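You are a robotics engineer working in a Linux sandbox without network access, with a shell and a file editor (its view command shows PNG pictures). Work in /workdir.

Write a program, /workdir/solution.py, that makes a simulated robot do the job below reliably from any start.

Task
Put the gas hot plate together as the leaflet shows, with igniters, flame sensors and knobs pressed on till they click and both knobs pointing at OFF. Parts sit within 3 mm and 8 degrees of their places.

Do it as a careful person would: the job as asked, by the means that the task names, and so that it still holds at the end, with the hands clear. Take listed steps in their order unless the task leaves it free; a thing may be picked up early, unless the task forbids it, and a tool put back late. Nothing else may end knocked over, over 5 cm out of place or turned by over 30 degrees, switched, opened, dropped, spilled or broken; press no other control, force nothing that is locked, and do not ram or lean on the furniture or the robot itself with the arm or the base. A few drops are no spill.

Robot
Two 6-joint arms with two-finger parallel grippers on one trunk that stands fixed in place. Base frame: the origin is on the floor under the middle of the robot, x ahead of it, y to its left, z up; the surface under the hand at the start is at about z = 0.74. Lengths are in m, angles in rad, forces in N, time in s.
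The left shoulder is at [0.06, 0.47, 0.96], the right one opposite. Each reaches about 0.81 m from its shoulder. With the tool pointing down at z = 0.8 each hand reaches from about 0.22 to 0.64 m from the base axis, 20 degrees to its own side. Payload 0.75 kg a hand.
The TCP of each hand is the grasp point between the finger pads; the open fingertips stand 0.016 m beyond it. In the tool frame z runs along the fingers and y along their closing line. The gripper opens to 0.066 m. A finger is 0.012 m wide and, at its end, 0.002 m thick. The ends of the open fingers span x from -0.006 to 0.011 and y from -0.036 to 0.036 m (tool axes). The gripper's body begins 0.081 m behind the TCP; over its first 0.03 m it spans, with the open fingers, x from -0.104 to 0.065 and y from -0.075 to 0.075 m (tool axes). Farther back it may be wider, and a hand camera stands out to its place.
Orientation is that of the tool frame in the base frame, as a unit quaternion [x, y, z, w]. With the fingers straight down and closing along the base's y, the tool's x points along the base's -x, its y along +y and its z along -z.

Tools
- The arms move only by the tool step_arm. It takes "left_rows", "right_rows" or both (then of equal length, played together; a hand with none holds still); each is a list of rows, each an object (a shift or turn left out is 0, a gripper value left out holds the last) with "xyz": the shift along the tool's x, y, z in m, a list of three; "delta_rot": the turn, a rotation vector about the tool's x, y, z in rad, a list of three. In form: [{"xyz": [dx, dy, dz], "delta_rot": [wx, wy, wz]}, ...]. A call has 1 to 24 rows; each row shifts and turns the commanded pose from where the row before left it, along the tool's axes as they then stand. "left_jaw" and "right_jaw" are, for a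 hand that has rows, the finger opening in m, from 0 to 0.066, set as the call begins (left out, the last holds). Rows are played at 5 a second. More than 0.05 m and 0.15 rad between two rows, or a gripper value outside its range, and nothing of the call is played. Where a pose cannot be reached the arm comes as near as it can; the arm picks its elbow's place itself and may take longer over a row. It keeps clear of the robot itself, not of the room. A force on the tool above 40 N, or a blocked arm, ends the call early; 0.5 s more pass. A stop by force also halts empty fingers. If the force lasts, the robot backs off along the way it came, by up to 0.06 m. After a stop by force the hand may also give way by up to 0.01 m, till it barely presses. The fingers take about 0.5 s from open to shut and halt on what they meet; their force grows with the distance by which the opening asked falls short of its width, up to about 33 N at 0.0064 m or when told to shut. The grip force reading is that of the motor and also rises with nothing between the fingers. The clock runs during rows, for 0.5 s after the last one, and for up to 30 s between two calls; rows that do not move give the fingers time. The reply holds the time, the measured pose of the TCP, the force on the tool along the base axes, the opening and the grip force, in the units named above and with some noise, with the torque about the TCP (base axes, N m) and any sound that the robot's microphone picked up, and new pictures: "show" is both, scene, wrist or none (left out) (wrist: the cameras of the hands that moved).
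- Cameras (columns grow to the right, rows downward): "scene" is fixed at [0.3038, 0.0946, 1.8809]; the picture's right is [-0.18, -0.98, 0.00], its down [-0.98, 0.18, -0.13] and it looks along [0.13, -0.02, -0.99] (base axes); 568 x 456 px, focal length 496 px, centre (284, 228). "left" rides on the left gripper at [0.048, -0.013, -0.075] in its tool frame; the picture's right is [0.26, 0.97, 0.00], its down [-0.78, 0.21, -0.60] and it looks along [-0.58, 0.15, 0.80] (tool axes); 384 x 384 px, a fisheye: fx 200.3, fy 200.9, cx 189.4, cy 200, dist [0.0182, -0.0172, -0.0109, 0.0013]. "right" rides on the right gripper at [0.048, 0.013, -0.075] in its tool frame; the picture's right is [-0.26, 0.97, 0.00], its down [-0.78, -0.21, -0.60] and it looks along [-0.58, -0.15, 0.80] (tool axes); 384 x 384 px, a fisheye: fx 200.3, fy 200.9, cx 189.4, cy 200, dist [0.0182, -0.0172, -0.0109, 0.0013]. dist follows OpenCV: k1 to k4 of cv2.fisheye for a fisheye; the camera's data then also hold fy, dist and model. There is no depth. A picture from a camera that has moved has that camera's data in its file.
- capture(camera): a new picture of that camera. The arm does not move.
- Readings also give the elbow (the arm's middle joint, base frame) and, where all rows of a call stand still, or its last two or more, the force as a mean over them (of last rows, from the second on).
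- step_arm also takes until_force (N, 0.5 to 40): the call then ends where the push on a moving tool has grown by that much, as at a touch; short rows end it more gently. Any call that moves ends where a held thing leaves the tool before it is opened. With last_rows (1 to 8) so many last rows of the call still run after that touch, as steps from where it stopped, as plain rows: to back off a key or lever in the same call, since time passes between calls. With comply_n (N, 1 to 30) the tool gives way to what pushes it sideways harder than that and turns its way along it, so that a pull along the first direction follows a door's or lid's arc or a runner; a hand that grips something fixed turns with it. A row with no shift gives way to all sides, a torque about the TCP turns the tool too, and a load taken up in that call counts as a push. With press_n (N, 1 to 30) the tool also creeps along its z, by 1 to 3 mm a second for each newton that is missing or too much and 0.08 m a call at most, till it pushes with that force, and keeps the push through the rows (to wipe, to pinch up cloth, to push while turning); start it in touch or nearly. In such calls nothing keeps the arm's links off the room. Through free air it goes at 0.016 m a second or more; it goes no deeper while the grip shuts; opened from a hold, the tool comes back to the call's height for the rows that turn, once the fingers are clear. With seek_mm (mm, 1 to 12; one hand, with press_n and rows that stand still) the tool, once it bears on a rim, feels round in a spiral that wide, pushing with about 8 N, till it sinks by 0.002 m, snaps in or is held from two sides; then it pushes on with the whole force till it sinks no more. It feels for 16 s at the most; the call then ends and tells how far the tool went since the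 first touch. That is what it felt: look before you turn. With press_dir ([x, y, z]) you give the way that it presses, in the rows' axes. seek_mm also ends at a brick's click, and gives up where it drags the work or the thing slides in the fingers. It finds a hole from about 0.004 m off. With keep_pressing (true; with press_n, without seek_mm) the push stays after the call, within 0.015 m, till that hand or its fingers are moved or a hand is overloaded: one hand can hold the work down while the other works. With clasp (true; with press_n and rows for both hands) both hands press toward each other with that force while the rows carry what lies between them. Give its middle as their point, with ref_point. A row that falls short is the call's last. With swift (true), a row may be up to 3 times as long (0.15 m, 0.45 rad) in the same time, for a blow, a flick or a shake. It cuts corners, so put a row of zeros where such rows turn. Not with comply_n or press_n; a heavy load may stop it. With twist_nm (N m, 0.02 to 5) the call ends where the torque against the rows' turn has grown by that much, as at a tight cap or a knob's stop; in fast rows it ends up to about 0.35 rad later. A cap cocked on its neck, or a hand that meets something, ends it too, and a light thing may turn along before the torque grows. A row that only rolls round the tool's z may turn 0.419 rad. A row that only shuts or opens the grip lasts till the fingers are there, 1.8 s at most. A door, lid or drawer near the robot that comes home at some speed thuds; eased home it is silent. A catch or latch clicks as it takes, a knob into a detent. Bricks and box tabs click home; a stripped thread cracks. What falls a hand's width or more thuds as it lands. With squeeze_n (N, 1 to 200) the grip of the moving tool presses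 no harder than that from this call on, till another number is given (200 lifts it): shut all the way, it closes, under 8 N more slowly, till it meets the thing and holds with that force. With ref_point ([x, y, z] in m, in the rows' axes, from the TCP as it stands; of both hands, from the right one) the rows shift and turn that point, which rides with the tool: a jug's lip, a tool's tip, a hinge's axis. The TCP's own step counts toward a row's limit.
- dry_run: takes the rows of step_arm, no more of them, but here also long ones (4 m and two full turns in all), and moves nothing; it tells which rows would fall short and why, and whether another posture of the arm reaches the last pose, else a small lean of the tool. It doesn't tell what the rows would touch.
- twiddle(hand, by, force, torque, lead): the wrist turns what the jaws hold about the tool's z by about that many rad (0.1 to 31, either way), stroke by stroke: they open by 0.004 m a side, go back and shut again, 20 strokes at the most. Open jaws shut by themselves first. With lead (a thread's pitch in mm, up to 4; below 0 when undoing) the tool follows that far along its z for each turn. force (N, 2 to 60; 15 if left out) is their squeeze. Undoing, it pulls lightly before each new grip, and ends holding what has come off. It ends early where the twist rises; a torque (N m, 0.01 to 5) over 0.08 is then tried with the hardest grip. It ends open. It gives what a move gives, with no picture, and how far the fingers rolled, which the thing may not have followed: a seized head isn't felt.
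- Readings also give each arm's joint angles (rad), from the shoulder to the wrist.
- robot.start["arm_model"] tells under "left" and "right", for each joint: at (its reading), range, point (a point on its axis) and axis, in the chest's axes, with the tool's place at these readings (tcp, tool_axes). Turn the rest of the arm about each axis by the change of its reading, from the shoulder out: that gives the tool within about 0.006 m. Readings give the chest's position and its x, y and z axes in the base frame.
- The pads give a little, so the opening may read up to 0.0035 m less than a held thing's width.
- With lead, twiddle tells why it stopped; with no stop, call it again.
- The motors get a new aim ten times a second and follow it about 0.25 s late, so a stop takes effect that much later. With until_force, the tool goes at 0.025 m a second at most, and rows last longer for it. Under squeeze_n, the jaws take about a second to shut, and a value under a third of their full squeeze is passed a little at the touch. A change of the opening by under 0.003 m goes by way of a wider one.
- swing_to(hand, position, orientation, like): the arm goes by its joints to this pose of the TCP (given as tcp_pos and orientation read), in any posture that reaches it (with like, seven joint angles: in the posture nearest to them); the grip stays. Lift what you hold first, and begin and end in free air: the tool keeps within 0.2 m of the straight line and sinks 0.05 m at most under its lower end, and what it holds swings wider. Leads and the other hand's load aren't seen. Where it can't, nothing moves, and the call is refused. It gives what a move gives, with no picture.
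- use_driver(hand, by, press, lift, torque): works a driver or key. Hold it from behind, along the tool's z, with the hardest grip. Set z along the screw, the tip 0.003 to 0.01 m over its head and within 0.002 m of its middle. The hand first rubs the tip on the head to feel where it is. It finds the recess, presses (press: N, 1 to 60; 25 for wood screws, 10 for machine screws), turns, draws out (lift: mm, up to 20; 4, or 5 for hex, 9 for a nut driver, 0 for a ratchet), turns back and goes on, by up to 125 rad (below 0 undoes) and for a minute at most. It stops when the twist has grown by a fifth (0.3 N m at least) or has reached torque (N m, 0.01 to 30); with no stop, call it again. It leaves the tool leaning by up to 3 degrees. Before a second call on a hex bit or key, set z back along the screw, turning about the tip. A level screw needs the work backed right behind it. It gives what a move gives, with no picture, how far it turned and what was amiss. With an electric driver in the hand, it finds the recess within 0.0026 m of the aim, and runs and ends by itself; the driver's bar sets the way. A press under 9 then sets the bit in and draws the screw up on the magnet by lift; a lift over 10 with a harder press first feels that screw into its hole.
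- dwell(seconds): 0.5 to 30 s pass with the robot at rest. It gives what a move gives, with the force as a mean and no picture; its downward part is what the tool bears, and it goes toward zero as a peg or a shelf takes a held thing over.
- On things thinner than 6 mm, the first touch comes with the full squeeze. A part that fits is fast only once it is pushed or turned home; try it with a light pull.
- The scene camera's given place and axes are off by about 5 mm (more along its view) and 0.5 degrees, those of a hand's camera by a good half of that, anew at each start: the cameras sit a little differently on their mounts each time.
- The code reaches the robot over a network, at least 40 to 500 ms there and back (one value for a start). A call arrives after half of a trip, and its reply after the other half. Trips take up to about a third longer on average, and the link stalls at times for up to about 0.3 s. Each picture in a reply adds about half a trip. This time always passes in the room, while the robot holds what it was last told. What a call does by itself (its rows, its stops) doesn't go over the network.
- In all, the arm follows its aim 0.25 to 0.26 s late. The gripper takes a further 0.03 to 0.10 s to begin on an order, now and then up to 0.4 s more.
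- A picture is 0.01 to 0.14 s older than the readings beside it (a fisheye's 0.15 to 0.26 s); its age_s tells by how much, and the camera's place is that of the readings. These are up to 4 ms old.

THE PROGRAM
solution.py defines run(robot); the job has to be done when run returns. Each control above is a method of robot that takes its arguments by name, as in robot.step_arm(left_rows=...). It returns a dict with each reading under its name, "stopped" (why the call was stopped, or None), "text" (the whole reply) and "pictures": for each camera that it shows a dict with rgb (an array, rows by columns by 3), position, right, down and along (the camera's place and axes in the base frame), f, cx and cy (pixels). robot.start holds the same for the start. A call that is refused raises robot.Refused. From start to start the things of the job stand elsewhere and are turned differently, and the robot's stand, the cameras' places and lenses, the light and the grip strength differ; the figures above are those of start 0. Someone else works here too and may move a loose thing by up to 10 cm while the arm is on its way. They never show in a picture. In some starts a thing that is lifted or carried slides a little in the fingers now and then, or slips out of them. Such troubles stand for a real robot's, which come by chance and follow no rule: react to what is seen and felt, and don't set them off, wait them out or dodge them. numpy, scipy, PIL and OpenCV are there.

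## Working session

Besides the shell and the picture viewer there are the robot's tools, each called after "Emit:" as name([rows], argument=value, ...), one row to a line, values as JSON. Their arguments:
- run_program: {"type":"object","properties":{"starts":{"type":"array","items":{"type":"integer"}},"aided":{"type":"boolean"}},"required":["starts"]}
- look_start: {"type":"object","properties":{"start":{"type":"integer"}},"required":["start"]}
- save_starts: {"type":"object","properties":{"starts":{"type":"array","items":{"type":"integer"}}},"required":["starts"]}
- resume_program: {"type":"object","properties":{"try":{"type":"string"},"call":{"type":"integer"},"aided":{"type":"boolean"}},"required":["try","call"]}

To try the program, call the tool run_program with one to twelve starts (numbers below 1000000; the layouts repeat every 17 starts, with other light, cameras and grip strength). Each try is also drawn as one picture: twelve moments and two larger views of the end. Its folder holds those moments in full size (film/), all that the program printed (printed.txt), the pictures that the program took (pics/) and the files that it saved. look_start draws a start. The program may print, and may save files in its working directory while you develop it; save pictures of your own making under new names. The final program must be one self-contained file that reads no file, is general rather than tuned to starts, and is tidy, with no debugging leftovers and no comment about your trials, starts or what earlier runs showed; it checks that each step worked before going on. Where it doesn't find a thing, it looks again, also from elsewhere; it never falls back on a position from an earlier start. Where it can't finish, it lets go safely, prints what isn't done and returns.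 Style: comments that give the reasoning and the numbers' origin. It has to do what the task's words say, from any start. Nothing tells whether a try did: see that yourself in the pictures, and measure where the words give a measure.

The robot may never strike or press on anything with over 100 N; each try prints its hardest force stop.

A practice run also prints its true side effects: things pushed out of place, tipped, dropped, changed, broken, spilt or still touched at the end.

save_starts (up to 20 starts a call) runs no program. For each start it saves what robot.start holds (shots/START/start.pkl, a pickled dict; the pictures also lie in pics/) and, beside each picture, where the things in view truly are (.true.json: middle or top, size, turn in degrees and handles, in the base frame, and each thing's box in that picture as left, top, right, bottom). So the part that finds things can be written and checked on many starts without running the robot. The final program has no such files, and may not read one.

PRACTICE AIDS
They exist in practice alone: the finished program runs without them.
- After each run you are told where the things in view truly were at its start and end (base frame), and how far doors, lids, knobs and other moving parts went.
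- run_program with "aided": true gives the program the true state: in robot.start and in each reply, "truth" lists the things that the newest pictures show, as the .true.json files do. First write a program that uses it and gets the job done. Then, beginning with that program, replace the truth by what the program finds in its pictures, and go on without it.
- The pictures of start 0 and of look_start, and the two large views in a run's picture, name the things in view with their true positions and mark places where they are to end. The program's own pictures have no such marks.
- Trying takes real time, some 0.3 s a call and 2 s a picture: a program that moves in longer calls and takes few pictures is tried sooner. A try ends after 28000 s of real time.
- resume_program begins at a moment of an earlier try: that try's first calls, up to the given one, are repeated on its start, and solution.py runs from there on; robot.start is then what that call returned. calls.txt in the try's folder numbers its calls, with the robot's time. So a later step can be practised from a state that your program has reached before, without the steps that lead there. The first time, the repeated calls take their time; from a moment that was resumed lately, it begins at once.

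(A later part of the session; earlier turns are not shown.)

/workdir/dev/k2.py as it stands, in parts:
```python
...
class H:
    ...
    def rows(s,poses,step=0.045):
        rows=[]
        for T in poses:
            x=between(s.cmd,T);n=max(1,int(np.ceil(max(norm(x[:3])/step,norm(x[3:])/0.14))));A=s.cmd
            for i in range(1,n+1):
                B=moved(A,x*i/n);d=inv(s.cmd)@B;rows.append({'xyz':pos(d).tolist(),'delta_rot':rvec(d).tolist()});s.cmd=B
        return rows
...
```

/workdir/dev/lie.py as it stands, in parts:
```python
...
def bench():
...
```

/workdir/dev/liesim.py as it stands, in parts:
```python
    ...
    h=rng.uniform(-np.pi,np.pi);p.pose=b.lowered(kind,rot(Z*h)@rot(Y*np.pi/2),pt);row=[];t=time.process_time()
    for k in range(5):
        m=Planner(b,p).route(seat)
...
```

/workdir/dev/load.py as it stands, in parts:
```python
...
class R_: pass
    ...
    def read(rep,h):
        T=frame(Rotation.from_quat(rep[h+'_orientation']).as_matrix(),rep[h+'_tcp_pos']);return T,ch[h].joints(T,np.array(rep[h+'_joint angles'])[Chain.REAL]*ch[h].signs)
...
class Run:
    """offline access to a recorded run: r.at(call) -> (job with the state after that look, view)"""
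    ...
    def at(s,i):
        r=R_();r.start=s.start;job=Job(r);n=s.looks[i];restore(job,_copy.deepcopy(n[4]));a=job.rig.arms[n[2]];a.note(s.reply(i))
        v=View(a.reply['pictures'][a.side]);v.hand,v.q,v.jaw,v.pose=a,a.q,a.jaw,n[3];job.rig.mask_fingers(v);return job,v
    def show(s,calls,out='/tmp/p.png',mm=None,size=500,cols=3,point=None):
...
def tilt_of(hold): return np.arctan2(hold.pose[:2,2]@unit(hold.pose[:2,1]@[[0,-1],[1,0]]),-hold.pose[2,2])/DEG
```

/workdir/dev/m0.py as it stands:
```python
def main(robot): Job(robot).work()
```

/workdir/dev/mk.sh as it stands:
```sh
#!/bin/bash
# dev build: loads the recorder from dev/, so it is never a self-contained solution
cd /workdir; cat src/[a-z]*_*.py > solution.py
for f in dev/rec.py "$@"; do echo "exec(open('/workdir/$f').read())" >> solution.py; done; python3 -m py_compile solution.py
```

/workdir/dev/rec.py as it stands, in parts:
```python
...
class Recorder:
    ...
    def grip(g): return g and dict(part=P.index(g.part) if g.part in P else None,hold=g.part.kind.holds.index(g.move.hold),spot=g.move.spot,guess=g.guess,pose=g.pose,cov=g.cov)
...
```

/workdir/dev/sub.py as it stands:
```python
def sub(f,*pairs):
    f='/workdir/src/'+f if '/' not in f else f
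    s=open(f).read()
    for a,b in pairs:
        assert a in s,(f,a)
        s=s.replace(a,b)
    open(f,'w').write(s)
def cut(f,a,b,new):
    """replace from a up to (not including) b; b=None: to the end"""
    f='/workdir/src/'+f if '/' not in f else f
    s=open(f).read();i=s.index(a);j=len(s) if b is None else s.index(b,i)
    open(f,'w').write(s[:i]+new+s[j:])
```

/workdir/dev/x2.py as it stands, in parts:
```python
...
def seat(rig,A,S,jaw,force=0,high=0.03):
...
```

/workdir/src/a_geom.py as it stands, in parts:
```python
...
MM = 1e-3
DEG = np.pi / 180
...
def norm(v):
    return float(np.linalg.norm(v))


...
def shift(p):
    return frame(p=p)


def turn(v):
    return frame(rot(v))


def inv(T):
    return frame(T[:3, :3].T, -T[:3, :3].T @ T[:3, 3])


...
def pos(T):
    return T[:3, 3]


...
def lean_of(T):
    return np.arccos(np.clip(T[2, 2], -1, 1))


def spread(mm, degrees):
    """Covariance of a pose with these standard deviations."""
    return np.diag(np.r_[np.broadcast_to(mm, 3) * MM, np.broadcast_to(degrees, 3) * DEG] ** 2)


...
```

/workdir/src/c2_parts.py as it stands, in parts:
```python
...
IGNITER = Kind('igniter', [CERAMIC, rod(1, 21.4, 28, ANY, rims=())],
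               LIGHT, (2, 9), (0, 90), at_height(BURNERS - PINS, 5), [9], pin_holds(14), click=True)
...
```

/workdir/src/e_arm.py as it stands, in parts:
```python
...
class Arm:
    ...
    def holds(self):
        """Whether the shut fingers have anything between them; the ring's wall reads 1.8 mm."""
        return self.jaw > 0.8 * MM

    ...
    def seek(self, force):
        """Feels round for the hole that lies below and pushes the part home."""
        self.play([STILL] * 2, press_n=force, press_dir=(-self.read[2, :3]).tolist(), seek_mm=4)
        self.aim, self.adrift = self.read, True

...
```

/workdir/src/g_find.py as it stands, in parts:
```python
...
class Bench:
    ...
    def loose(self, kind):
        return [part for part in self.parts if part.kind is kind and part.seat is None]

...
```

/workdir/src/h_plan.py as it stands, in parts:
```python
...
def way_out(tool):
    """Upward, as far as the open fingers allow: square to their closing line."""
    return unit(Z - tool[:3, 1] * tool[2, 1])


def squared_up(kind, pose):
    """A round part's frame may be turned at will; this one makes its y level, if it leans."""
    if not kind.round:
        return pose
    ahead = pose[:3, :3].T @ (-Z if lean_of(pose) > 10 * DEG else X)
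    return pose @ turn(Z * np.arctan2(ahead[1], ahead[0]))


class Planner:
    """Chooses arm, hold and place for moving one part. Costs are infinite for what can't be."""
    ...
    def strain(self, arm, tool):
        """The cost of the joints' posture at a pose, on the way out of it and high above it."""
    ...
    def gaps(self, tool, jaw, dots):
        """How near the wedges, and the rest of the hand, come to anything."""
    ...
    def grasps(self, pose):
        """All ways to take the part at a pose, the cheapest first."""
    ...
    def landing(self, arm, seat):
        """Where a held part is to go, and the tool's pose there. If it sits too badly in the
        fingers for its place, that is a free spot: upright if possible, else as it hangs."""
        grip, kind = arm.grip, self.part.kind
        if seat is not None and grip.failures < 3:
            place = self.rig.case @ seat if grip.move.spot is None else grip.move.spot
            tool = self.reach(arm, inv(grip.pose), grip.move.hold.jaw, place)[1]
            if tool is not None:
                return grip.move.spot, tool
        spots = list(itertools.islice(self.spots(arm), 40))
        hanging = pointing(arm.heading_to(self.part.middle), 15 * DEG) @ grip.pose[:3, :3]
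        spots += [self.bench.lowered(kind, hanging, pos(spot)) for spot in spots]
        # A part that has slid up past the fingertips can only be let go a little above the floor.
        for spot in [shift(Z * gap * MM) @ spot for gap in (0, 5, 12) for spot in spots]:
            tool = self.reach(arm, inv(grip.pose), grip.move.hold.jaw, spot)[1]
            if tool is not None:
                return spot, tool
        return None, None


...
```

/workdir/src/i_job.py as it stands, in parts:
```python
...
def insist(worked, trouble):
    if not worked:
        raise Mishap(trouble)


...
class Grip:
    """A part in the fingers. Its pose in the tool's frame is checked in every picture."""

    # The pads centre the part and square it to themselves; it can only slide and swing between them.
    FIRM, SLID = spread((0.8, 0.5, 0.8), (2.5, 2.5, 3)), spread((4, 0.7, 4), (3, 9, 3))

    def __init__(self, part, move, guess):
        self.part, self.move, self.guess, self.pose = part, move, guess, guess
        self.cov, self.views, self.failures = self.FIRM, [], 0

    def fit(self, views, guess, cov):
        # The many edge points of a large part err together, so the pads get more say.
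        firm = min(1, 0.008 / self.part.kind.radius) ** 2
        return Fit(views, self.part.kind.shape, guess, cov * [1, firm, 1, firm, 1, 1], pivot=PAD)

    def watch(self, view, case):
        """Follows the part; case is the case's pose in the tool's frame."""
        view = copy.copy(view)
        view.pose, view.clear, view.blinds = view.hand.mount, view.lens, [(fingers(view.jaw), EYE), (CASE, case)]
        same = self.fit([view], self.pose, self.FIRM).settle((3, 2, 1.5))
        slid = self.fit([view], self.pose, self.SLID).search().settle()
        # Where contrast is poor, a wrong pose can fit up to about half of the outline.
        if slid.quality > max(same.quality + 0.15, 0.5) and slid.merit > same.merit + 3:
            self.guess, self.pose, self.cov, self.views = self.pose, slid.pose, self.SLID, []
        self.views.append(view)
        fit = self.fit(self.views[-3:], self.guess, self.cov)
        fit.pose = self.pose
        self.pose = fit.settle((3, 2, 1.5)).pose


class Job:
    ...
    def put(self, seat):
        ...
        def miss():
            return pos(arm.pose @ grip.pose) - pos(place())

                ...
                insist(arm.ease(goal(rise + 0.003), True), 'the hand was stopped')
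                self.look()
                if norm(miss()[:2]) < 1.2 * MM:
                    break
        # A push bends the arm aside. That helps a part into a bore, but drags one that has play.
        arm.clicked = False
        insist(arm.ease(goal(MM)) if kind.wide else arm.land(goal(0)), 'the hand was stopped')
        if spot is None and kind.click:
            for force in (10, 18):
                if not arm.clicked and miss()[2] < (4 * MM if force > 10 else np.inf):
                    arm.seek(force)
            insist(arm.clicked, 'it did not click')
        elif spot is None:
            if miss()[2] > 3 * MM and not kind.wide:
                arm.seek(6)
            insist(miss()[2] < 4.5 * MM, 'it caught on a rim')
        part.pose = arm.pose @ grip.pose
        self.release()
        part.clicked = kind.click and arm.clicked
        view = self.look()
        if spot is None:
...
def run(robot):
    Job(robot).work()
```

```bash
cd /workdir && export OMP_NUM_THREADS=1 OPENBLAS_NUM_THREADS=1 && cat > /tmp/t.py <<'E'
src=open('/workdir/dev/liesim.py').read()
src=src[:src.index("    for k in range(5):")]+'''
    P=Planner(b,p)
    if P.grasps(p.pose): continue
    pose=squared_up(kind,p.pose);rows=[]
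    for arm,hold in itertools.product(rig.arms.values(),kind.holds):
        for a in np.arange(-45,46,7.5):
            tool=pose@turn(Z*(a*DEG))@hold.pose
            for flip in (0,1):
                tool=pose@turn(Z*(a*DEG+np.pi*flip))@hold.pose
                if tool[2,2]>-0.3 or not np.isfinite(P.strain(arm,tool)): continue
                dots=np.vstack([P.dots,at(pose,kind.dots)]);dots=dots[np.linalg.norm(dots-pos(tool),axis=1)<0.2]
                for jaw in (hold.jaw,0.016):
                    G=np.min([list(P.gaps(shift(way_out(tool)*o)@tool,jaw,dots)) for o in (0,.012,.03)],0)
                    rows.append((min(G[0]-.5*MM,G[1]-2*MM)*1e3,jaw,round(tilt_of(hold)),a,G*1e3))
    s=''
    for jaw in (kind.holds[0].jaw,0.016):
        q=[r for r in rows if r[1]==jaw]
        s+=' | %s'%(str(max(q,key=lambda r:r[0])[2:]) if q else 'no reach')
    print(run[4:],np.rint(at(inv(rig.board),pt)*1e3),'h%.0f'%(h/DEG),s.replace('np.float64','').replace('array',''),flush=True)
'''
exec(src)
E
timeout 560 python3 /tmp/t.py 0 60
```

```text
start1005 [107. -14.  62.] h83  | (50, (-22.5), ([-4.05, -1.53])) | (-50, (-22.5), ([-2.21, -0.99]))
start78 [136. 205.   0.] h-27  | no reach | no reach
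start69 [  77. -204.    0.] h11  | (90, (15.0), ([ -6.75, -10.46])) | (90, (7.5), ([-5.75, -9.84]))
start74 [130. -47.  62.] h82  | (55, (-37.5), ([-7.02, -0.28])) | (55, (-37.5), ([-4.09,  0.97]))
start69 [ 127. -109.   62.] h14  | no reach | no reach
start1005 [129. -17.  62.] h84  | (-50, (-30.0), ([-5.57,  0.36])) | (-50, (-30.0), ([-3.17,  0.36]))
start75 [ 77. 210.   0.] h154  | (-60, (15.0), ([-2.38,  5.89])) | (-70, (7.5), ([0.04, 2.16]))
start1005 [109.  24.  62.] h-43  | (90, (30.0), ([-5.57, 21.  ])) | (90, (30.0), ([-3.17, 23.4 ]))
start74 [-21. 200.   0.] h172  | (-70, (22.5), ([-4.15,  1.28])) | (-70, (22.5), ([-2.31,  5.12]))
start1005 [ -12. -208.    0.] h104  | (90, (-15.0), ([-2.38, -0.04])) | (90, (-15.0), ([-1.13,  0.41]))
start78 [124. -27.  62.] h121  | (-40, (-15.0), ([-2.48,  0.08])) | (-40, (-15.0), ([-1.23,  0.08]))
start69 [113.  36.  62.] h75  | (-60, (-37.5), ([-7.02, -6.8 ])) | (-60, (-37.5), ([-4.09, -3.93]))
start1005 [12. 46. 62.] h-33  | (-70, (15.0), ([-2.38, 29.14])) | (-70, (15.0), ([-1.13, 30.38]))
start78 [ 21. -38.  62.] h-39  | (90, (22.5), ([-4.15, 25.43])) | (90, (22.5), ([-2.31, 29.82]))
start69 [25. 16. 62.] h76  | (55, (-15.0), ([-2.48, 13.58])) | (55, (-15.0), ([-1.23, 13.58]))
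start1005 [  98. -218.    0.] h113  | (90, (-7.5), ([-0.58,  2.51])) | (90, (-7.5), ([0.04, 3.64]))
start74 [120. -35.  62.] h71  | (-60, (-37.5), ([-7.02,  3.41])) | (-60, (-37.5), ([-4.09,  3.41]))
start78 [17.  5. 62.] h77  | (-60, (-7.5), ([-0.68, 19.79])) | (-60, (-7.5), ([-0.06, 19.79]))
start76 [120. 140.  62.] h-94  | (90, (7.5), ([-0.58, 40.95])) | (90, (7.5), ([ 0.04, 41.57]))
start75 [-124. -175.    0.] h-37  | (90, (7.5), ([-0.58, 15.04])) | (90, (7.5), ([ 0.04, 15.04]))
start75 [  63. -346.    0.] h64  | (90, (-15.0), ([-2.38, -0.17])) | (90, (-15.0), ([-1.13,  1.08]))
```

```bash
cd /workdir && python3 - <<'E'
exec(open('dev/sub.py').read())
sub('i_job.py',("""            for force in (10, 18):
                if not arm.clicked and miss()[2] < (4 * MM if force > 10 else np.inf):
                    arm.seek(force)
            insist(arm.clicked, 'it did not click')
""","""            # A bore catches its pin from about 1.5 mm off. The snap begins within 3 mm of the seat.
            insist(arm.clicked or miss()[2] < 4 * MM or norm(miss()[:2]) < 2 * MM, 'it slid off the pin')
            for force in (10, 18):
                if not arm.clicked and (force == 10 or np.abs(miss()).max() < 4 * MM):
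                    arm.seek(force)
            # A press beside the pin swings the part in the fingers, so it has to be taken anew.
            grip.failures += Grip.TRIES
            insist(arm.clicked, 'it did not click')
"""),("""    FIRM, SLID = spread((0.8, 0.5, 0.8), (2.5, 2.5, 3)), spread((4, 0.7, 4), (3, 9, 3))
""","""    FIRM, SLID = spread((0.8, 0.5, 0.8), (2.5, 2.5, 3)), spread((4, 0.7, 4), (3, 9, 3))
    TRIES = 3    # at its seat, before it is set down for a new hold
"""))
sub('h_plan.py',("grip.failures < 3","grip.failures < Grip.TRIES"))
E
dev/mk.sh dev/m0.py; cat > dev/chk.py <<'E'
"""compact view of a batch: python3 dev/chk.py 028"""
import glob,sys,re
for d in sorted(glob.glob('/workdir/runs/%s_start*'%sys.argv[1]),key=lambda d:int(d.split('start')[1])):
    kind='';ev=[]
    for l in open(d+'/trace.txt'):
        if '=== mount' in l: kind=l.split('mount ')[1].split(' cpu')[0]
        if 'MISHAP' in l: ev.append('%s@%s:%s'%(kind,l.split()[0],l.split('MISHAP')[1].strip()))
        if 'thud' in l or 'left the tool' in l or 'heard: pop' in l or 'force' in l: ev.append('%s@%s:!%s'%(kind,l.split()[0],l.split('!')[1].strip()[:50]))
    print(d.split('/')[-1],l.strip(),'|',' ; '.join(ev))
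E
```

```text
(no output)
```

Emit:
run_program(starts=[76,85,86,87,88,89,90,91])

```text
start 76: the program ran to its end; ended at 814 s after 371 calls; force stops 1, the hardest at 40 N; side effects: none; picture: runs/028_start76/film.png
truly, at the start (base frame, m): chrome drip ring middle [0.36, 0.34, 0.759], turned -90.0 degrees; large burner head middle [0.308, 0.204, 0.764], turned -40.0 degrees; large burner cap middle [0.34, -0.018, 0.759], turned -90.0 degrees; iron grate middle [0.546, 0.38, 0.779], turned 93.0 degrees; chrome drip ring middle [0.36, -0.22, 0.759], turned -90.0 degrees; small burner head middle [0.34, -0.1, 0.764], turned -90.0 degrees; small burner cap middle [0.276, 0.069, 0.755], turned 151.0 degrees; iron grate middle [0.53, -0.226, 0.779], turned -90.0 degrees; white igniter middle [0.27, 0.144, 0.745], turned 86.0 degrees; copper flame sensor middle [0.434, 0.441, 0.766], turned 58.0 degrees; burner knob middle [0.312, 0.449, 0.763], turned -89.0 degrees; white igniter middle [0.272, 0.005, 0.754], turned 111.0 degrees; burner knob middle [0.405, -0.34, 0.763], turned 48.0 degrees; hot plate case middle [0.505, 0.06, 0.791], turned -90.0 degrees; hot plate job board middle [0.45, 0.06, 0.748], turned -90.0 degrees
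truly, at the end (base frame, m): chrome drip ring middle [0.516, 0.155, 0.821], turned -105.0 degrees; large burner cap middle [0.516, 0.155, 0.845], turned -75.0 degrees; iron grate middle [0.518, 0.155, 0.841], turned 90.0 degrees; chrome drip ring middle [0.516, -0.036, 0.821], turned -31.0 degrees; small burner head middle [0.517, -0.035, 0.832], turned -59.0 degrees; small burner cap middle [0.518, -0.035, 0.845], turned -68.0 degrees; iron grate middle [0.518, -0.036, 0.841], turned -90.0 degrees; white igniter middle [0.483, 0.155, 0.833], turned -126.0 degrees; copper flame sensor middle [0.551, 0.155, 0.834], turned 58.0 degrees; burner knob middle [0.434, 0.09, 0.828], turned -88.0 degrees; white igniter middle [0.487, -0.035, 0.833], turned -53.0 degrees; copper flame sensor middle [0.547, -0.035, 0.834], turned -9.0 degrees; burner knob middle [0.434, 0.03, 0.828], turned -86.0 degrees
igniter: the fingers missed it
igniter: no hold reaches it
The hot plate is put together.

start 85: the program ran to its end; ended at 739 s after 332 calls; force stops 0; side effects: none; picture: runs/028_start85/film.png
truly, at the start (base frame, m): chrome drip ring middle [0.41, 0.29, 0.759], turned -90.0 degrees; large burner head middle [0.359, 0.16, 0.764], turned 162.0 degrees; large burner cap middle [0.367, -0.013, 0.759], turned -75.0 degrees; iron grate middle [0.654, 0.359, 0.779], turned -19.0 degrees; chrome drip ring middle [0.368, -0.272, 0.759], turned 38.0 degrees; small burner head middle [0.322, -0.146, 0.756], turned -89.0 degrees; small burner cap middle [0.378, 0.071, 0.759], turned -137.0 degrees; iron grate middle [0.633, -0.301, 0.779], turned 17.0 degrees; white igniter middle [0.311, 0.029, 0.754], turned 7.0 degrees; copper flame sensor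 middle [0.455, 0.412, 0.766], turned 25.0 degrees; burner knob middle [0.325, 0.389, 0.759], turned 97.0 degrees; white igniter middle [0.307, -0.04, 0.754], turned 81.0 degrees; copper flame sensor middle [0.522, -0.351, 0.766], turned -77.0 degrees; burner knob middle [0.418, -0.428, 0.758], turned -75.0 degrees; hot plate job board middle [0.5, 0.01, 0.748], turned -90.0 degrees; hot plate case middle [0.555, 0.01, 0.791], turned -90.0 degrees
truly, at the end (base frame, m): chrome drip ring middle [0.566, 0.106, 0.821], turned -169.0 degrees; large burner head middle [0.566, 0.105, 0.832], turned -146.0 degrees; large burner cap middle [0.566, 0.105, 0.845], turned -45.0 degrees; iron grate middle [0.566, 0.105, 0.841], turned -91.0 degrees; chrome drip ring middle [0.566, -0.086, 0.821], turned 132.0 degrees; small burner cap middle [0.567, -0.086, 0.845], turned -152.0 degrees; iron grate middle [0.567, -0.085, 0.841], turned 0.0 degrees; white igniter middle [0.533, 0.105, 0.833], turned 37.0 degrees; burner knob middle [0.484, 0.04, 0.828], turned -87.0 degrees; burner knob middle [0.484, -0.02, 0.828], turned -91.0 degrees
large head: it is not where it was
The hot plate is put together.

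start 86: the program ran to its end; ended at 800 s after 337 calls; force stops 0; side effects: none; picture: runs/028_start86/film.png
truly, at the start (base frame, m): chrome drip ring middle [0.41, 0.24, 0.759], turned -90.0 degrees; large burner head middle [0.336, 0.119, 0.764], turned 18.0 degrees; large burner cap middle [0.405, -0.126, 0.759], turned -173.0 degrees; iron grate middle [0.635, 0.276, 0.779], turned -147.0 degrees; chrome drip ring middle [0.41, -0.32, 0.759], turned -90.0 degrees; small burner head middle [0.324, -0.166, 0.757], turned 81.0 degrees; small burner cap middle [0.354, 0.01, 0.759], turned 144.0 degrees; iron grate middle [0.617, -0.336, 0.779], turned -114.0 degrees; white igniter middle [0.423, -0.024, 0.766], turned 12.0 degrees; copper flame sensor middle [0.468, 0.381, 0.766], turned 26.0 degrees; burner knob middle [0.366, 0.355, 0.763], turned -139.0 degrees; white igniter middle [0.319, -0.064, 0.745], turned -93.0 degrees; copper flame sensor middle [0.465, -0.478, 0.754], turned -163.0 degrees; burner knob middle [0.351, -0.438, 0.763], turned 129.0 degrees; hot plate job board middle [0.5, -0.04, 0.748], turned -90.0 degrees; hot plate case middle [0.555, -0.04, 0.791], turned -90.0 degrees
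truly, at the end (base frame, m): chrome drip ring middle [0.566, 0.055, 0.821], turned -89.0 degrees; large burner head middle [0.567, 0.055, 0.832], turned -22.0 degrees; large burner cap middle [0.567, 0.055, 0.845], turned -157.0 degrees; iron grate middle [0.566, 0.055, 0.841], turned -180.0 degrees; chrome drip ring middle [0.566, -0.135, 0.821], turned -135.0 degrees; small burner head middle [0.567, -0.135, 0.832], turned -104.0 degrees; small burner cap middle [0.566, -0.135, 0.845], turned 113.0 degrees; iron grate middle [0.566, -0.136, 0.841], turned -90.0 degrees; white igniter middle [0.533, 0.055, 0.833], turned -2.0 degrees; burner knob middle [0.484, -0.01, 0.828], turned -89.0 degrees; white igniter middle [0.537, -0.135, 0.833], turned 106.0 degrees; copper flame sensor middle [0.597, -0.135, 0.834], turned 108.0 degrees; burner knob middle [0.484, -0.07, 0.828], turned -90.0 degrees
The hot plate is put together.

start 87: the program ran to its end; ended at 924 s after 397 calls; force stops 0; side effects: none; picture: runs/028_start87/film.png
truly, at the start (base frame, m): chrome drip ring middle [0.331, 0.245, 0.759], turned 92.0 degrees; large burner head middle [0.363, 0.135, 0.764], turned -5.0 degrees; large burner cap middle [0.357, -0.102, 0.759], turned 41.0 degrees; iron grate middle [0.53, 0.246, 0.779], turned -90.0 degrees; chrome drip ring middle [0.36, -0.32, 0.759], turned -90.0 degrees; small burner head middle [0.34, -0.2, 0.764], turned -90.0 degrees; small burner cap middle [0.311, 0.031, 0.759], turned 167.0 degrees; iron grate middle [0.612, -0.361, 0.779], turned -169.0 degrees; white igniter middle [0.384, 0.024, 0.766], turned 172.0 degrees; copper flame sensor middle [0.421, 0.302, 0.766], turned -62.0 degrees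; burner knob middle [0.321, 0.358, 0.763], turned -27.0 degrees; white igniter middle [0.293, -0.1, 0.766], turned 26.0 degrees; copper flame sensor middle [0.482, -0.441, 0.766], turned -63.0 degrees; burner knob middle [0.319, -0.433, 0.763], turned -30.0 degrees; hot plate case middle [0.505, -0.04, 0.791], turned -90.0 degrees; hot plate job board middle [0.45, -0.04, 0.748], turned -90.0 degrees
truly, at the end (base frame, m): chrome drip ring middle [0.519, 0.054, 0.821], turned 31.0 degrees; large burner head middle [0.518, 0.055, 0.832], turned -53.0 degrees; large burner cap middle [0.518, 0.055, 0.845], turned 24.0 degrees; iron grate middle [0.518, 0.056, 0.841], turned -90.0 degrees; chrome drip ring middle [0.516, -0.135, 0.821], turned -68.0 degrees; small burner head middle [0.517, -0.135, 0.832], turned -74.0 degrees; small burner cap middle [0.517, -0.134, 0.845], turned 136.0 degrees; iron grate middle [0.517, -0.135, 0.841], turned -179.0 degrees; white igniter middle [0.483, 0.055, 0.833], turned 139.0 degrees; burner knob middle [0.434, -0.01, 0.828], turned -91.0 degrees; copper flame sensor middle [0.547, -0.135, 0.834], turned -50.0 degrees; burner knob middle [0.434, -0.07, 0.828], turned -89.0 degrees
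igniter: it slid off the pin
The hot plate is put together.

start 88: the program ran to its end; ended at 954 s after 460 calls; force stops 0; side effects: none; picture: runs/028_start88/film.png
truly, at the start (base frame, m): chrome drip ring middle [0.36, 0.29, 0.759], turned -90.0 degrees; large burner head middle [0.354, 0.155, 0.764], turned 77.0 degrees; large burner cap middle [0.34, -0.068, 0.759], turned -90.0 degrees; iron grate middle [0.576, 0.326, 0.779], turned 107.0 degrees; chrome drip ring middle [0.36, -0.27, 0.759], turned -90.0 degrees; small burner head middle [0.465, -0.35, 0.764], turned -84.0 degrees; small burner cap middle [0.276, 0.037, 0.755], turned -101.0 degrees; iron grate middle [0.61, -0.333, 0.779], turned -151.0 degrees; white igniter middle [0.346, 0.073, 0.766], turned 11.0 degrees; copper flame sensor middle [0.438, 0.396, 0.766], turned -123.0 degrees; burner knob middle [0.336, 0.399, 0.763], turned -72.0 degrees; white igniter middle [0.297, -0.011, 0.766], turned -164.0 degrees; copper flame sensor middle [0.403, -0.397, 0.766], turned -149.0 degrees; burner knob middle [0.288, -0.373, 0.763], turned -74.0 degrees; hot plate case middle [0.505, 0.01, 0.791], turned -90.0 degrees; hot plate job board middle [0.45, 0.01, 0.748], turned -90.0 degrees
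truly, at the end (base frame, m): chrome drip ring middle [0.517, 0.106, 0.821], turned -70.0 degrees; large burner head middle [0.517, 0.105, 0.832], turned 42.0 degrees; large burner cap middle [0.517, 0.106, 0.845], turned -89.0 degrees; iron grate middle [0.516, 0.106, 0.841], turned 90.0 degrees; chrome drip ring middle [0.516, -0.085, 0.821], turned -137.0 degrees; small burner head middle [0.516, -0.085, 0.832], turned -51.0 degrees; small burner cap middle [0.516, -0.085, 0.845], turned 103.0 degrees; iron grate middle [0.517, -0.085, 0.841], turned -90.0 degrees; white igniter middle [0.483, 0.105, 0.833], turned 26.0 degrees; burner knob middle [0.434, 0.04, 0.828], turned -92.0 degrees; white igniter middle [0.487, -0.085, 0.833], turned 156.0 degrees; copper flame sensor middle [0.547, -0.085, 0.834], turned 152.0 degrees; burner knob middle [0.434, -0.02, 0.828], turned -91.0 degrees
igniter: it slid off the pin
drip ring: the fingers missed it
last look: it does not sit right
The hot plate is put together.

start 89: the program ran to its end; ended at 814 s after 374 calls; force stops 0; side effects: none; picture: runs/028_start89/film.png
truly, at the start (base frame, m): chrome drip ring middle [0.36, 0.29, 0.759], turned -90.0 degrees; large burner head middle [0.34, 0.17, 0.764], turned -90.0 degrees; large burner cap middle [0.34, -0.068, 0.759], turned -90.0 degrees; iron grate middle [0.586, 0.347, 0.779], turned -150.0 degrees; chrome drip ring middle [0.411, -0.258, 0.759], turned 179.0 degrees; small burner head middle [0.41, -0.367, 0.764], turned -4.0 degrees; small burner cap middle [0.286, 0.045, 0.759], turned -46.0 degrees; iron grate middle [0.61, -0.296, 0.779], turned 163.0 degrees; white igniter middle [0.355, 0.091, 0.766], turned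 162.0 degrees; copper flame sensor middle [0.47, 0.216, 0.766], turned 104.0 degrees; burner knob middle [0.397, 0.395, 0.763], turned 144.0 degrees; white igniter middle [0.38, 0.003, 0.766], turned 73.0 degrees; copper flame sensor middle [0.496, -0.404, 0.766], turned 28.0 degrees; burner knob middle [0.289, -0.383, 0.763], turned -106.0 degrees; hot plate case middle [0.505, 0.01, 0.791], turned -90.0 degrees; hot plate job board middle [0.45, 0.01, 0.748], turned -90.0 degrees
truly, at the end (base frame, m): chrome drip ring middle [0.517, 0.105, 0.821], turned -60.0 degrees; large burner head middle [0.516, 0.105, 0.832], turned -103.0 degrees; large burner cap middle [0.516, 0.105, 0.845], turned -89.0 degrees; iron grate middle [0.518, 0.103, 0.841], turned 180.0 degrees; chrome drip ring middle [0.516, -0.085, 0.821], turned 137.0 degrees; small burner head middle [0.517, -0.085, 0.832], turned 72.0 degrees; small burner cap middle [0.517, -0.085, 0.845], turned -76.0 degrees; iron grate middle [0.517, -0.085, 0.841], turned -180.0 degrees; white igniter middle [0.483, 0.105, 0.833], turned 162.0 degrees; copper flame sensor middle [0.551, 0.105, 0.834], turned 160.0 degrees; burner knob middle [0.434, 0.04, 0.828], turned -87.0 degrees; white igniter middle [0.487, -0.085, 0.833], turned 89.0 degrees; burner knob middle [0.434, -0.02, 0.828], turned -89.0 degrees
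grate: it is not where it was
grate: the way was cut short
The hot plate is put together.

start 90: the program ran to its end; ended at 772 s after 331 calls; force stops 0; side effects: none; picture: runs/028_start90/film.png
truly, at the start (base frame, m): chrome drip ring middle [0.383, 0.364, 0.759], turned -176.0 degrees; large burner head middle [0.371, 0.156, 0.764], turned 96.0 degrees; large burner cap middle [0.342, -0.03, 0.759], turned -122.0 degrees; iron grate middle [0.601, 0.386, 0.779], turned -84.0 degrees; chrome drip ring middle [0.364, -0.161, 0.759], turned -2.0 degrees; small burner head middle [0.425, -0.409, 0.752], turned 7.0 degrees; small burner cap middle [0.34, 0.068, 0.759], turned -76.0 degrees; iron grate middle [0.634, -0.297, 0.779], turned -14.0 degrees; white igniter middle [0.422, 0.113, 0.766], turned 141.0 degrees; copper flame sensor middle [0.47, 0.444, 0.766], turned 154.0 degrees; burner knob middle [0.357, 0.466, 0.763], turned -13.0 degrees; white igniter middle [0.385, 0.038, 0.766], turned -90.0 degrees; burner knob middle [0.339, -0.328, 0.763], turned 148.0 degrees; hot plate job board middle [0.5, 0.06, 0.748], turned -90.0 degrees; hot plate case middle [0.555, 0.06, 0.791], turned -90.0 degrees
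truly, at the end (base frame, m): chrome drip ring middle [0.566, 0.156, 0.821], turned -147.0 degrees; large burner head middle [0.566, 0.155, 0.832], turned 85.0 degrees; large burner cap middle [0.566, 0.156, 0.845], turned -92.0 degrees; iron grate middle [0.568, 0.155, 0.841], turned -91.0 degrees; chrome drip ring middle [0.566, -0.035, 0.821], turned 158.0 degrees; small burner head middle [0.566, -0.035, 0.832], turned -37.0 degrees; small burner cap middle [0.566, -0.035, 0.845], turned -139.0 degrees; iron grate middle [0.568, -0.036, 0.841], turned 0.0 degrees; white igniter middle [0.533, 0.155, 0.833], turned 110.0 degrees; burner knob middle [0.484, 0.09, 0.828], turned -91.0 degrees; white igniter middle [0.537, -0.035, 0.833], turned -150.0 degrees; copper flame sensor middle [0.597, -0.035, 0.834], turned -9.0 degrees; burner knob middle [0.484, 0.03, 0.828], turned -94.0 degrees
drip ring: the way was cut short
The hot plate is put together.

start 91: the program ran to its end; ended at 907 s after 356 calls; force stops 0; side effects: none; picture: runs/028_start91/film.png
truly, at the start (base frame, m): chrome drip ring middle [0.41, 0.34, 0.759], turned -90.0 degrees; large burner head middle [0.323, 0.227, 0.758], turned 172.0 degrees; large burner cap middle [0.39, -0.018, 0.759], turned -90.0 degrees; iron grate middle [0.61, 0.362, 0.779], turned 75.0 degrees; chrome drip ring middle [0.41, -0.22, 0.759], turned -90.0 degrees; small burner head middle [0.39, -0.1, 0.764], turned -90.0 degrees; small burner cap middle [0.416, 0.223, 0.759], turned -115.0 degrees; iron grate middle [0.58, -0.226, 0.779], turned -90.0 degrees; white igniter middle [0.343, 0.073, 0.766], turned 46.0 degrees; burner knob middle [0.388, 0.456, 0.763], turned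 167.0 degrees; white igniter middle [0.405, 0.056, 0.766], turned -41.0 degrees; burner knob middle [0.323, -0.361, 0.759], turned 172.0 degrees; hot plate job board middle [0.5, 0.06, 0.748], turned -90.0 degrees; hot plate case middle [0.555, 0.06, 0.791], turned -90.0 degrees
truly, at the end (base frame, m): chrome drip ring middle [0.567, 0.155, 0.821], turned -133.0 degrees; large burner head middle [0.567, 0.155, 0.832], turned -38.0 degrees; large burner cap middle [0.566, 0.155, 0.845], turned -89.0 degrees; iron grate middle [0.567, 0.155, 0.841], turned -1.0 degrees; chrome drip ring middle [0.567, -0.036, 0.821], turned -161.0 degrees; small burner head middle [0.567, -0.035, 0.832], turned -49.0 degrees; small burner cap middle [0.566, -0.034, 0.845], turned -175.0 degrees; iron grate middle [0.567, -0.035, 0.841], turned -90.0 degrees; white igniter middle [0.533, 0.155, 0.833], turned 76.0 degrees; burner knob middle [0.484, 0.09, 0.828], turned -89.0 degrees; white igniter middle [0.537, -0.035, 0.833], turned -71.0 degrees; burner knob middle [0.484, 0.03, 0.828], turned -90.0 degrees
drip ring: it is not where it was
The hot plate is put together.
```

```bash
cd /workdir && python3 dev/chk.py 028; sed -n '/^16 route/,/mount igniter -95/p' runs/028_start76/trace.txt | cut -c1-200 | head -40; echo; awk '/mount grate 95/{f=1} /mount knob 30/{f=0} f' runs/028_start89/trace.txt | cut -c1-170 | grep -vE "travel|ease" | head -50; grep -E "judge" runs/028_start89/trace.txt | tail -4; grep -E "judge drip" runs/028_start87/trace.txt;  grep -E "judge (grate|knob)" runs/028_start88/trace.txt
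```

```text
028_start76 371 end cpu 93 | igniter 95@27:!stopped in row 1 (left hand): the force on the too ; igniter 95@28:the fingers missed it ; igniter 95@29:no hold reaches it
028_start85 332 end cpu 92 | large head 95@161:it is not where it was
028_start86 337 end cpu 92 | 
028_start87 397 end cpu 95 | igniter -95@67:it slid off the pin
028_start88 460 end cpu 111 | igniter -95@59:it slid off the pin ; drip ring -95@169:the fingers missed it ; knob -30@423:it does not sit right
028_start89 374 end cpu 105 | grate 95@237:it is not where it was ; grate 95@251:!stopped in row 8 (left hand): the held thing left  ; grate 95@251:the way was cut short
028_start90 331 end cpu 125 | drip ring -95@134:!stopped in row 15 (right hand): the held thing lef ; drip ring -95@134:the way was cut short
028_start91 356 end cpu 98 | drip ring -95@151:it is not where it was
16 route igniter left tilt 90 16.9 [-15.   5.  62.] q [-1.   0.5  2.  -0.   0.7  2.2]
17   travel right True [ 1.1  0.2 -0.5]
19   travel left True [ 2.1 -2.2  3.1]
19   look@19 - 0.96 
19   spot igniter q0.74 m6 lean 90 [ 0.3  0.8 -1.3  0.   0.   3.3]
22   ease 3 True [-0.   0.5  0.2]
22   look@22 - - 
26   ease 4 True [ 0.3 -1.2  2.8]
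27   ! stopped in row 1 (left hand): the force on the tool passed its limit at 40 N (the readings are from after the 
28   MISHAP the fingers missed it
29 route igniter None None inf  
29   MISHAP no hold reaches it
30 CIRCLE [0.3 0.1 0.7] 4
33   travel left True [-0.2 -0.8 -3.4]
33   look@33 0.56 0.87 
34   travel left True [ 0.6  1.5 -1.2]
34   look@34 0.71 0.88 
35   travel left True [-2.   0.8 -1.4]
35   look@35 0.69 0.82 
36   travel left True [-1.2  1.  -0.6]
36   look@36 0.66 0.82 
36 found e head[-143  143   13]0 l head[-112 -159   16]29 p ring[-90 281   9]1 grate[ 96 320  29]0 grate[  80 -287   28]0 p ring[ -90 -283    7]1 ll cap[-175    9    2]38 ge cap[-111  -78    9]3 knob[
36 route igniter left tilt 90 19.7 [-15.   5.  62.] q [-1.   0.5  2.  -0.   0.7  2.1]
38   travel left True [ 1.7 -1.4  0.9]
38   look@38 - 0.93 
38   spot igniter q0.74 m6 lean 90 [-0.7  1.1 -0.3  0.  -0.   4.6]
43   ease 5 True [ 0.7 -0.1 -0. ]
43   look@43 - 0.95 
47   ease 4 True [ 0.4 -1.7  1.8]
49   look@49 - 0.94 grip [ 0.2  0.4  1.6 -0.5 -0.  -0.6] n1 q0.70 w8.6
51   travel left True [ 0.1  1.2 -3.3]
51   look@51 0.55 - grip [ 0.   0.5  1.4 -0.5 -0.7 -0.6] n2 q0.71 w8.6 miss [ 0.4  0.7 22.   0.  -0.4 -0. ]
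56   ease 5 True [-0.7  1.9 -1.9]
56   look@56 0.66 - grip [-0.1  0.6  1.5 -0.6 -0.9 -0.4] n3 q0.79 w8.6 miss [-0.6  2.1  6.7  0.6 -0.4 -0. ]
58   ease 2 True [-0.2 -0.5  0.4]
58   look@58 0.70 - grip [-0.4  0.7  1.9 -0.7 -0.7 -0.4] n4 q0.87 w8.6 miss [ 0.5 -0.2  8.8  0.1 -0.5 -0. ]
60   land True [0.2 0.1 1.2]
62   look@62 0.72 - 
62 route igniter left tilt 10 0.0  q [-0.8  0.7  1.3  0.   1.  -0.1]
64   travel left True [0.2 0.8 3.5]

235 === mount grate 95 cpu 71 clock 510.0
235 route grate left tilt 10 0.0  q [-0.2  0.6  1.5 -0.   0.9  0. ]
237   look@237 - 0.92 
237   spot grate q0.12 m-150 lean 0 [  1.6  -0.7  -1.3   0.2   0.4 -19.3]
237   MISHAP it is not where it was
238 CIRCLE [0.6 0.4 0.8] 4
239   look@239 - 0.90 
240   look@240 - 0.89 
241   look@241 - 0.92 
242   look@242 - 0.90 
242 found grate[ 160 -307   29]1 knob[-53 386  13]0 knob[-161 -394   12]0 grate[ 76 314  29]0
242 route grate left tilt 20 0.1  q [-0.3  0.6  1.6 -0.   0.6 -0. ]
243   look@243 - 0.88 
243   spot grate q0.71 m102 lean 1 [ 0.2 -0.1 -0.3 -0.1 -0.2  0. ]
245   look@245 - 0.87 
250   look@250 - 0.89 grip [ 0.1 -0.  -1.1 -0.3 -0.6 -0.1] n1 q0.68 w5.5
251   ! stopped in row 8 (left hand): the held thing left the tool; the commanded pose is now the measured one
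251   MISHAP the way was cut short
252 CIRCLE [0.5 0.3 0.9] 4
255   look@255 0.99 0.82 
256   look@256 0.84 0.76 
257   look@257 0.71 0.83 
258   look@258 - 0.87 
258 found grate[ 160 -307   29]1 knob[-53 386  13]0 knob[-161 -394   12]0 grate[ 81 315  28]0
258 route grate left tilt 20 0.1  q [-0.3  0.4  1.9 -0.   0.5  0. ]
259   look@259 - 0.91 
259   spot grate q0.67 m89 lean 1 [-0.1 -0.3  0.1 -0.1 -0.3  0.5]
261   look@261 - 0.89 
265   look@265 - 0.90 grip [-0.6  0.  -0.6  0.1 -1.  -0.4] n1 q0.76 w5.5
266   look@266 0.81 0.87 grip [-0.3  0.  -0.5  0.1 -1.4 -0.5] n2 q0.76 w5.5 miss [ 1.8  1.2 29.3  0.1 -0.1  0.3]
268   look@268 0.80 0.88 grip [-0.2 -0.  -0.3  0.  -1.6 -0.5] n3 q0.64 w5.5 miss [-0.2  0.3 15.8 -0.  -0.3 -0. ]
274   look@274 0.82 - 
274   judge grate 1 0 0.67 0.67 [ 1.2 -2.2 -0.   0.2 -0.4 -0.5]
274 CIRCLE [0.5 0.1 0.8] 2
275   look@275 0.80 0.70 
276   look@276 0.73 - 
276   judge grate 1 1 0.66 0.65 [ 1.3 -1.6 -0.1 -0.2 -0.5 -0.1]
276 === mount grate -95 cpu 87 clock 604.7
276 route grate right tilt 10 0.0  q [ 0.3  0.7  1.4  0.   0.8 -0.2]
278   look@278 - 0.96 
278   spot grate q0.82 m151 lean 0 [ 0.1  0.3 -1.2  0.1  0.2 -0.4]
283   look@283 - 0.96 
287   look@287 - 0.96 grip [ 0.1  0.  -1.2 -0.3  0.1  0.3] n1 q0.75 w5.5
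288   look@288 0.77 - grip [ 0.4  0.1 -1.  -0.4 -0.3  0.7] n2 q0.83 w5.5 miss [ 2.5 -2.4 35.8  0.2 -0.4 -0.9]
292   look@292 0.78 - grip [ 0.4  0.1 -1.  -0.4 -0.3  0.7] n3 q0.79 w5.5 miss [ 0.4  0.4 15.8 -0.2  0.1  0.1]
297   look@297 0.78 - 
297   judge grate 1 1 0.73 0.73 [-0.2  0.7  0.2 -0.2 -0.2  0.4]
370   judge grate 1 1 0.73 0.72 [ 1.3 -0.8  0.  -0.1 -0.3 -0.4]
370   judge knob 1 1 0.74 0.66 [-0.1  0.7 -0.   0.1 -0.   2.1]
373   judge grate 1 1 0.74 0.74 [-0.2  0.2 -0.1 -0.  -0.2  0.4]
373   judge knob 1 1 0.77 0.65 [-0.2 -0.1 -0.   0.  -0.1  0.6]
177   judge drip ring 1 1 0.72 0.49 [ 1.   0.9 -0.2 -0.1  0.7  0. ]
201   judge drip ring 1 1 0.77 0.71 [-0.2 -0.5 -0.1  0.2  0.1  0. ]
327   judge grate 1 1 0.69 0.68 [ 1.4  1.1  0.1  0.2 -0.5  0.4]
350   judge grate 1 1 0.69 0.70 [ 0.6  0.4 -0.1 -0.  -0.2  0.2]
370   judge knob 1 1 0.83 0.68 [ 0.2  0.1 -0.2  0.2  0.1 -1.2]
416   judge knob 1 1 0.81 0.67 [ 0.1 -0.1 -0.2 -0.2  0.1 -1.8]
421   judge grate 1 0 0.71 0.71 [ 1.7  1.8  0.4  0.1 -0.2  0.2]
423   judge grate 1 0 0.71 0.71 [ 1.7  1.6  0.4  0.2 -0.2  0.3]
454   judge grate 1 1 0.72 0.70 [-0.6  0.6  0.1  0.3 -0.3  0.4]
456   judge grate 1 1 0.74 0.74 [-0.4  1.4  0.4  0.  -0.1  0.2]
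456   judge knob 1 1 0.83 0.72 [ 0.4  0.1  0.   0.1 -0.  -1.7]
459   judge grate 1 1 0.80 0.79 [ 0.9 -0.1  0.3 -0.1 -0.1  0. ]
459   judge knob 1 1 0.78 0.66 [-0.   0.2 -0.   0.1 -0.1 -0.2]
```

```bash
cd /workdir && export OMP_NUM_THREADS=1 OPENBLAS_NUM_THREADS=1 && python3 - <<'E'
exec(open('dev/load.py').read())
np.set_printoptions(precision=1,suppress=True,linewidth=200)
r=Run('028_start76')
r.show([19,22,43,49],mm=45,size=380,cols=4)
for i in list(range(22,30))+list(range(43,49)):
    rep=r.log[i-1][2];print(i,np.array(rep['left_tcp_pos'])*1e3,rep['left_wrist_force'],rep['left_gripper_width'],rep['left_grip_force'])
job,v=r.at(19);p=[p for p in job.bench.loose(IGNITER) if lean_of(p.pose)>1][0];P=Planner(job.bench,p)
for m in P.grasps(p.pose):
    dots=np.vstack([P.dots,at(p.pose,p.kind.dots)]);print(m.arm.side,round(tilt_of(m.hold)),round(m.cost,1),[np.array(list(P.gaps(m.tool,j,dots)))*1e3 for j in (m.hold.jaw,.019)],at(inv(job.rig.board),p.middle)*1e3,p.pose[:3,2])
import re
for k in ('drip ring','grate','head','cap'):
    v=[]
    for f in glob.glob('runs/02[2578]_start*/trace.txt'):
        last=''
        for l in open(f):
            if 'judge' in l and k in l and 'judge' not in last and 'look' in last: v.append(norm(np.array(l.split('[')[1].strip(']\n').split(),float)[:2]))
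            last=l
    print(k,len(v),np.percentile(v,[50,75,90,95,99]))
E
```

```text
22 [266.6 146.4 771.2] [-1.6, 2.4, 1.2] 0.0261 0.0
23 [266.3 145.8 756.8] [-0.2, 1.7, 13.9] 0.0254 0.2
24 [266.4 145.8 756.8] [-0.5, 4.6, 19.7] 0.0254 0.0
25 [266.4 145.7 756.8] [-6.4, 12.5, 23.7] 0.0254 0.0
26 [266.3 144.6 757.1] [-5.0, 10.5, 22.8] 0.0281 4.7
27 [266.5 144.4 757.1] [0.4, -2.0, 1.3] 0.0172 0.0
28 [266.8 145.  757.1] [1.2, -3.9, 1.1] 0.025 0.0
29 [269.  141.6 793.6] [1.3, -2.8, -3.6] 0.0254 0.0
43 [268.2 143.9 771.6] [-1.2, 1.3, 2.2] 0.0257 0.1
44 [267.2 142.9 757.1] [0.1, -0.4, 9.2] 0.0261 1.1
45 [267.1 142.8 757.1] [-1.7, -1.0, 12.6] 0.0261 0.2
46 [267.2 142.9 757.1] [-4.3, 0.1, 14.4] 0.0257 0.1
47 [267.3 143.2 757.1] [-1.0, -0.5, 12.5] 0.0254 0.0
48 [267.  145.2 757.1] [-2.7, -1.1, 14.6] 0.0086 21.2
left 90 10.5 [array([2. , 3.2]), array([2. , 3.2])] [-181.    84.1   -6.6] [-1.   0.1 -0. ]
drip ring 57 [1.5 2.  2.5 2.8 3.8]
grate 100 [0.9 1.2 1.5 1.8 2.5]
head 51 [0.7 1.  1.5 1.8 2.1]
cap 55 [0.8 1.2 1.8 3.1 4. ]
```

View /tmp/p.png

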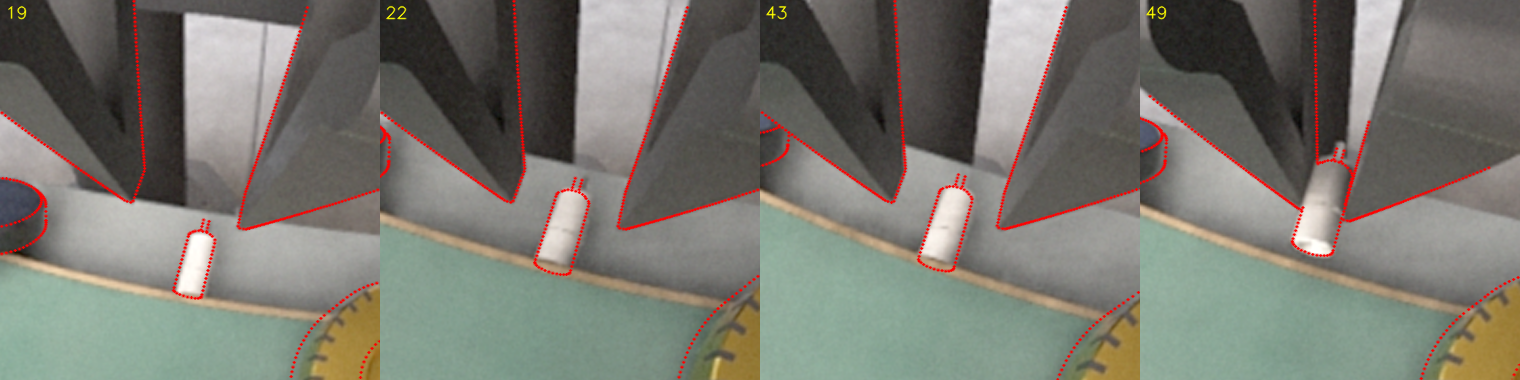

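```bash
cd /workdir && export OMP_NUM_THREADS=1 OPENBLAS_NUM_THREADS=1 && python3 - <<'E'
import glob,pickle,numpy as np,re
np.set_printoptions(precision=1,suppress=True,linewidth=200)
free=[];low=[]
for d in sorted(glob.glob('runs/02[2578]_start*')):
    log=pickle.load(open(d+'/log.pkl','rb'))[1];L=open(d+'/trace.txt').read().split('\n')
    for k,l in enumerate(L):
        m=re.match(r'(\d+) +ease (\d+) (\w+) \[(.*)\]',l)
        if not m: continue
        i,n=int(m[1]),int(m[2]);miss=np.array(m[4].split(),float);h='left' if 'left_rows' in log[i-1][1] else 'right'
        F=[log[j][2][h+'_wrist_force'][2] for j in range(i-n,i)];pic=bool(log[i-1][2]['pictures'])
        if pic: free+=F[:-1]
        elif max(F)>9 or miss[2]>1.5: print(d[5:],i,miss,np.array(F),[x for x in L[:k] if '=== mount' in x][-1].split()[3:5],'PUT' if 'grip' in L[k-1] else 'pick')
print(len(free),np.percentile(free,[1,10,50,90,99,99.9]))
E
```

```text
022_start41 158 [0.1 0.7 0.2] [9.8] ['drip', 'ring'] PUT
022_start42 27 [ 1.1 -1.9  0.6] [ 2.7 11.3  1.7  0.7] ['igniter', '95'] pick
022_start44 387 [-0.4  0.8 -0.9] [13.3  8.7  6.4  5.1] ['knob', '-30'] pick
022_start45 137 [ 0.3 -0.7  1.4] [ 6.9  2.6 11.8  9.3] ['drip', 'ring'] PUT
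022_start46 123 [ 0.6 -0.6  0.4] [ 2.9  4.1  8.2 10.7] ['drip', 'ring'] PUT
025_start69 55 [1.  1.1 3.7] [ 8.7 11.9 17.2 18. ] ['igniter', '-95'] pick
025_start69 66 [-0.   0.1  3.5] [ 8.4 13.6 14.3 20.4] ['igniter', '-95'] pick
025_start69 189 [0.8 0.2 0.7] [2.4 6.2 9.4 7.1] ['flame', 'sensor'] pick
025_start75 49 [1.2 0.3 0.5] [ 1.8  7.   5.  10.2] ['igniter', '-95'] pick
025_start75 148 [ 0.  -0.9  0.9] [10.4  9.   9.3  2.5] ['drip', 'ring'] PUT
025_start75 259 [ 0.5 -1.6  2.3] [ 0.9  1.5  0.8 -2. ] ['small', 'cap'] pick
025_start76 47 [1.2 0.2 1.1] [ 4.7  8.6 10.6  7.5] ['igniter', '95'] pick
025_start76 243 [ 0.8 -1.7  1.3] [13.   4.6 13.1 14.3] ['igniter', '95'] pick
025_start84 158 [ 0.5 -0.3  0.2] [ 2.5  2.1 11.2  1.2] ['drip', 'ring'] PUT
025_start84 324 [ 0.1 -0.   1.6] [2.2] ['grate', '-95'] pick
027_start1005 159 [-0.1 -0.3  1. ] [13.7] ['drip', 'ring'] PUT
027_start1005 273 [-0.5 -0.4  2.2] [ 1.3 -1.7 -0.2 -3.6] ['grate', '95'] PUT
027_start1006 108 [0.1 0.2 1.4] [ 4.2 10.8  1.6] ['drip', 'ring'] PUT
027_start76 25 [ 1.  -0.4  1.4] [11.8  3.5 16.  21.2] ['igniter', '95'] pick
028_start76 26 [ 0.3 -1.2  2.8] [13.9 19.7 23.7 22.8] ['igniter', '95'] pick
028_start76 47 [ 0.4 -1.7  1.8] [ 9.2 12.6 14.4 12.5] ['igniter', '95'] pick
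028_start76 181 [-0.1 -0.2  1.2] [ 9.5  7.8 11.8  0.6] ['drip', 'ring'] PUT
028_start88 212 [-0.5 -0.5  0.6] [2.6 5.9 7.9 9.8] ['drip', 'ring'] PUT
028_start90 266 [ 0.6  0.3 -0.4] [ 2.3 10.5] ['grate', '95'] PUT
028_start91 144 [ 0.3 -0.5  0.4] [0.8 9.5 9.8] ['drip', 'ring'] PUT
2655 [-3.7 -1.4  0.9  2.1  3.   4.7]
```

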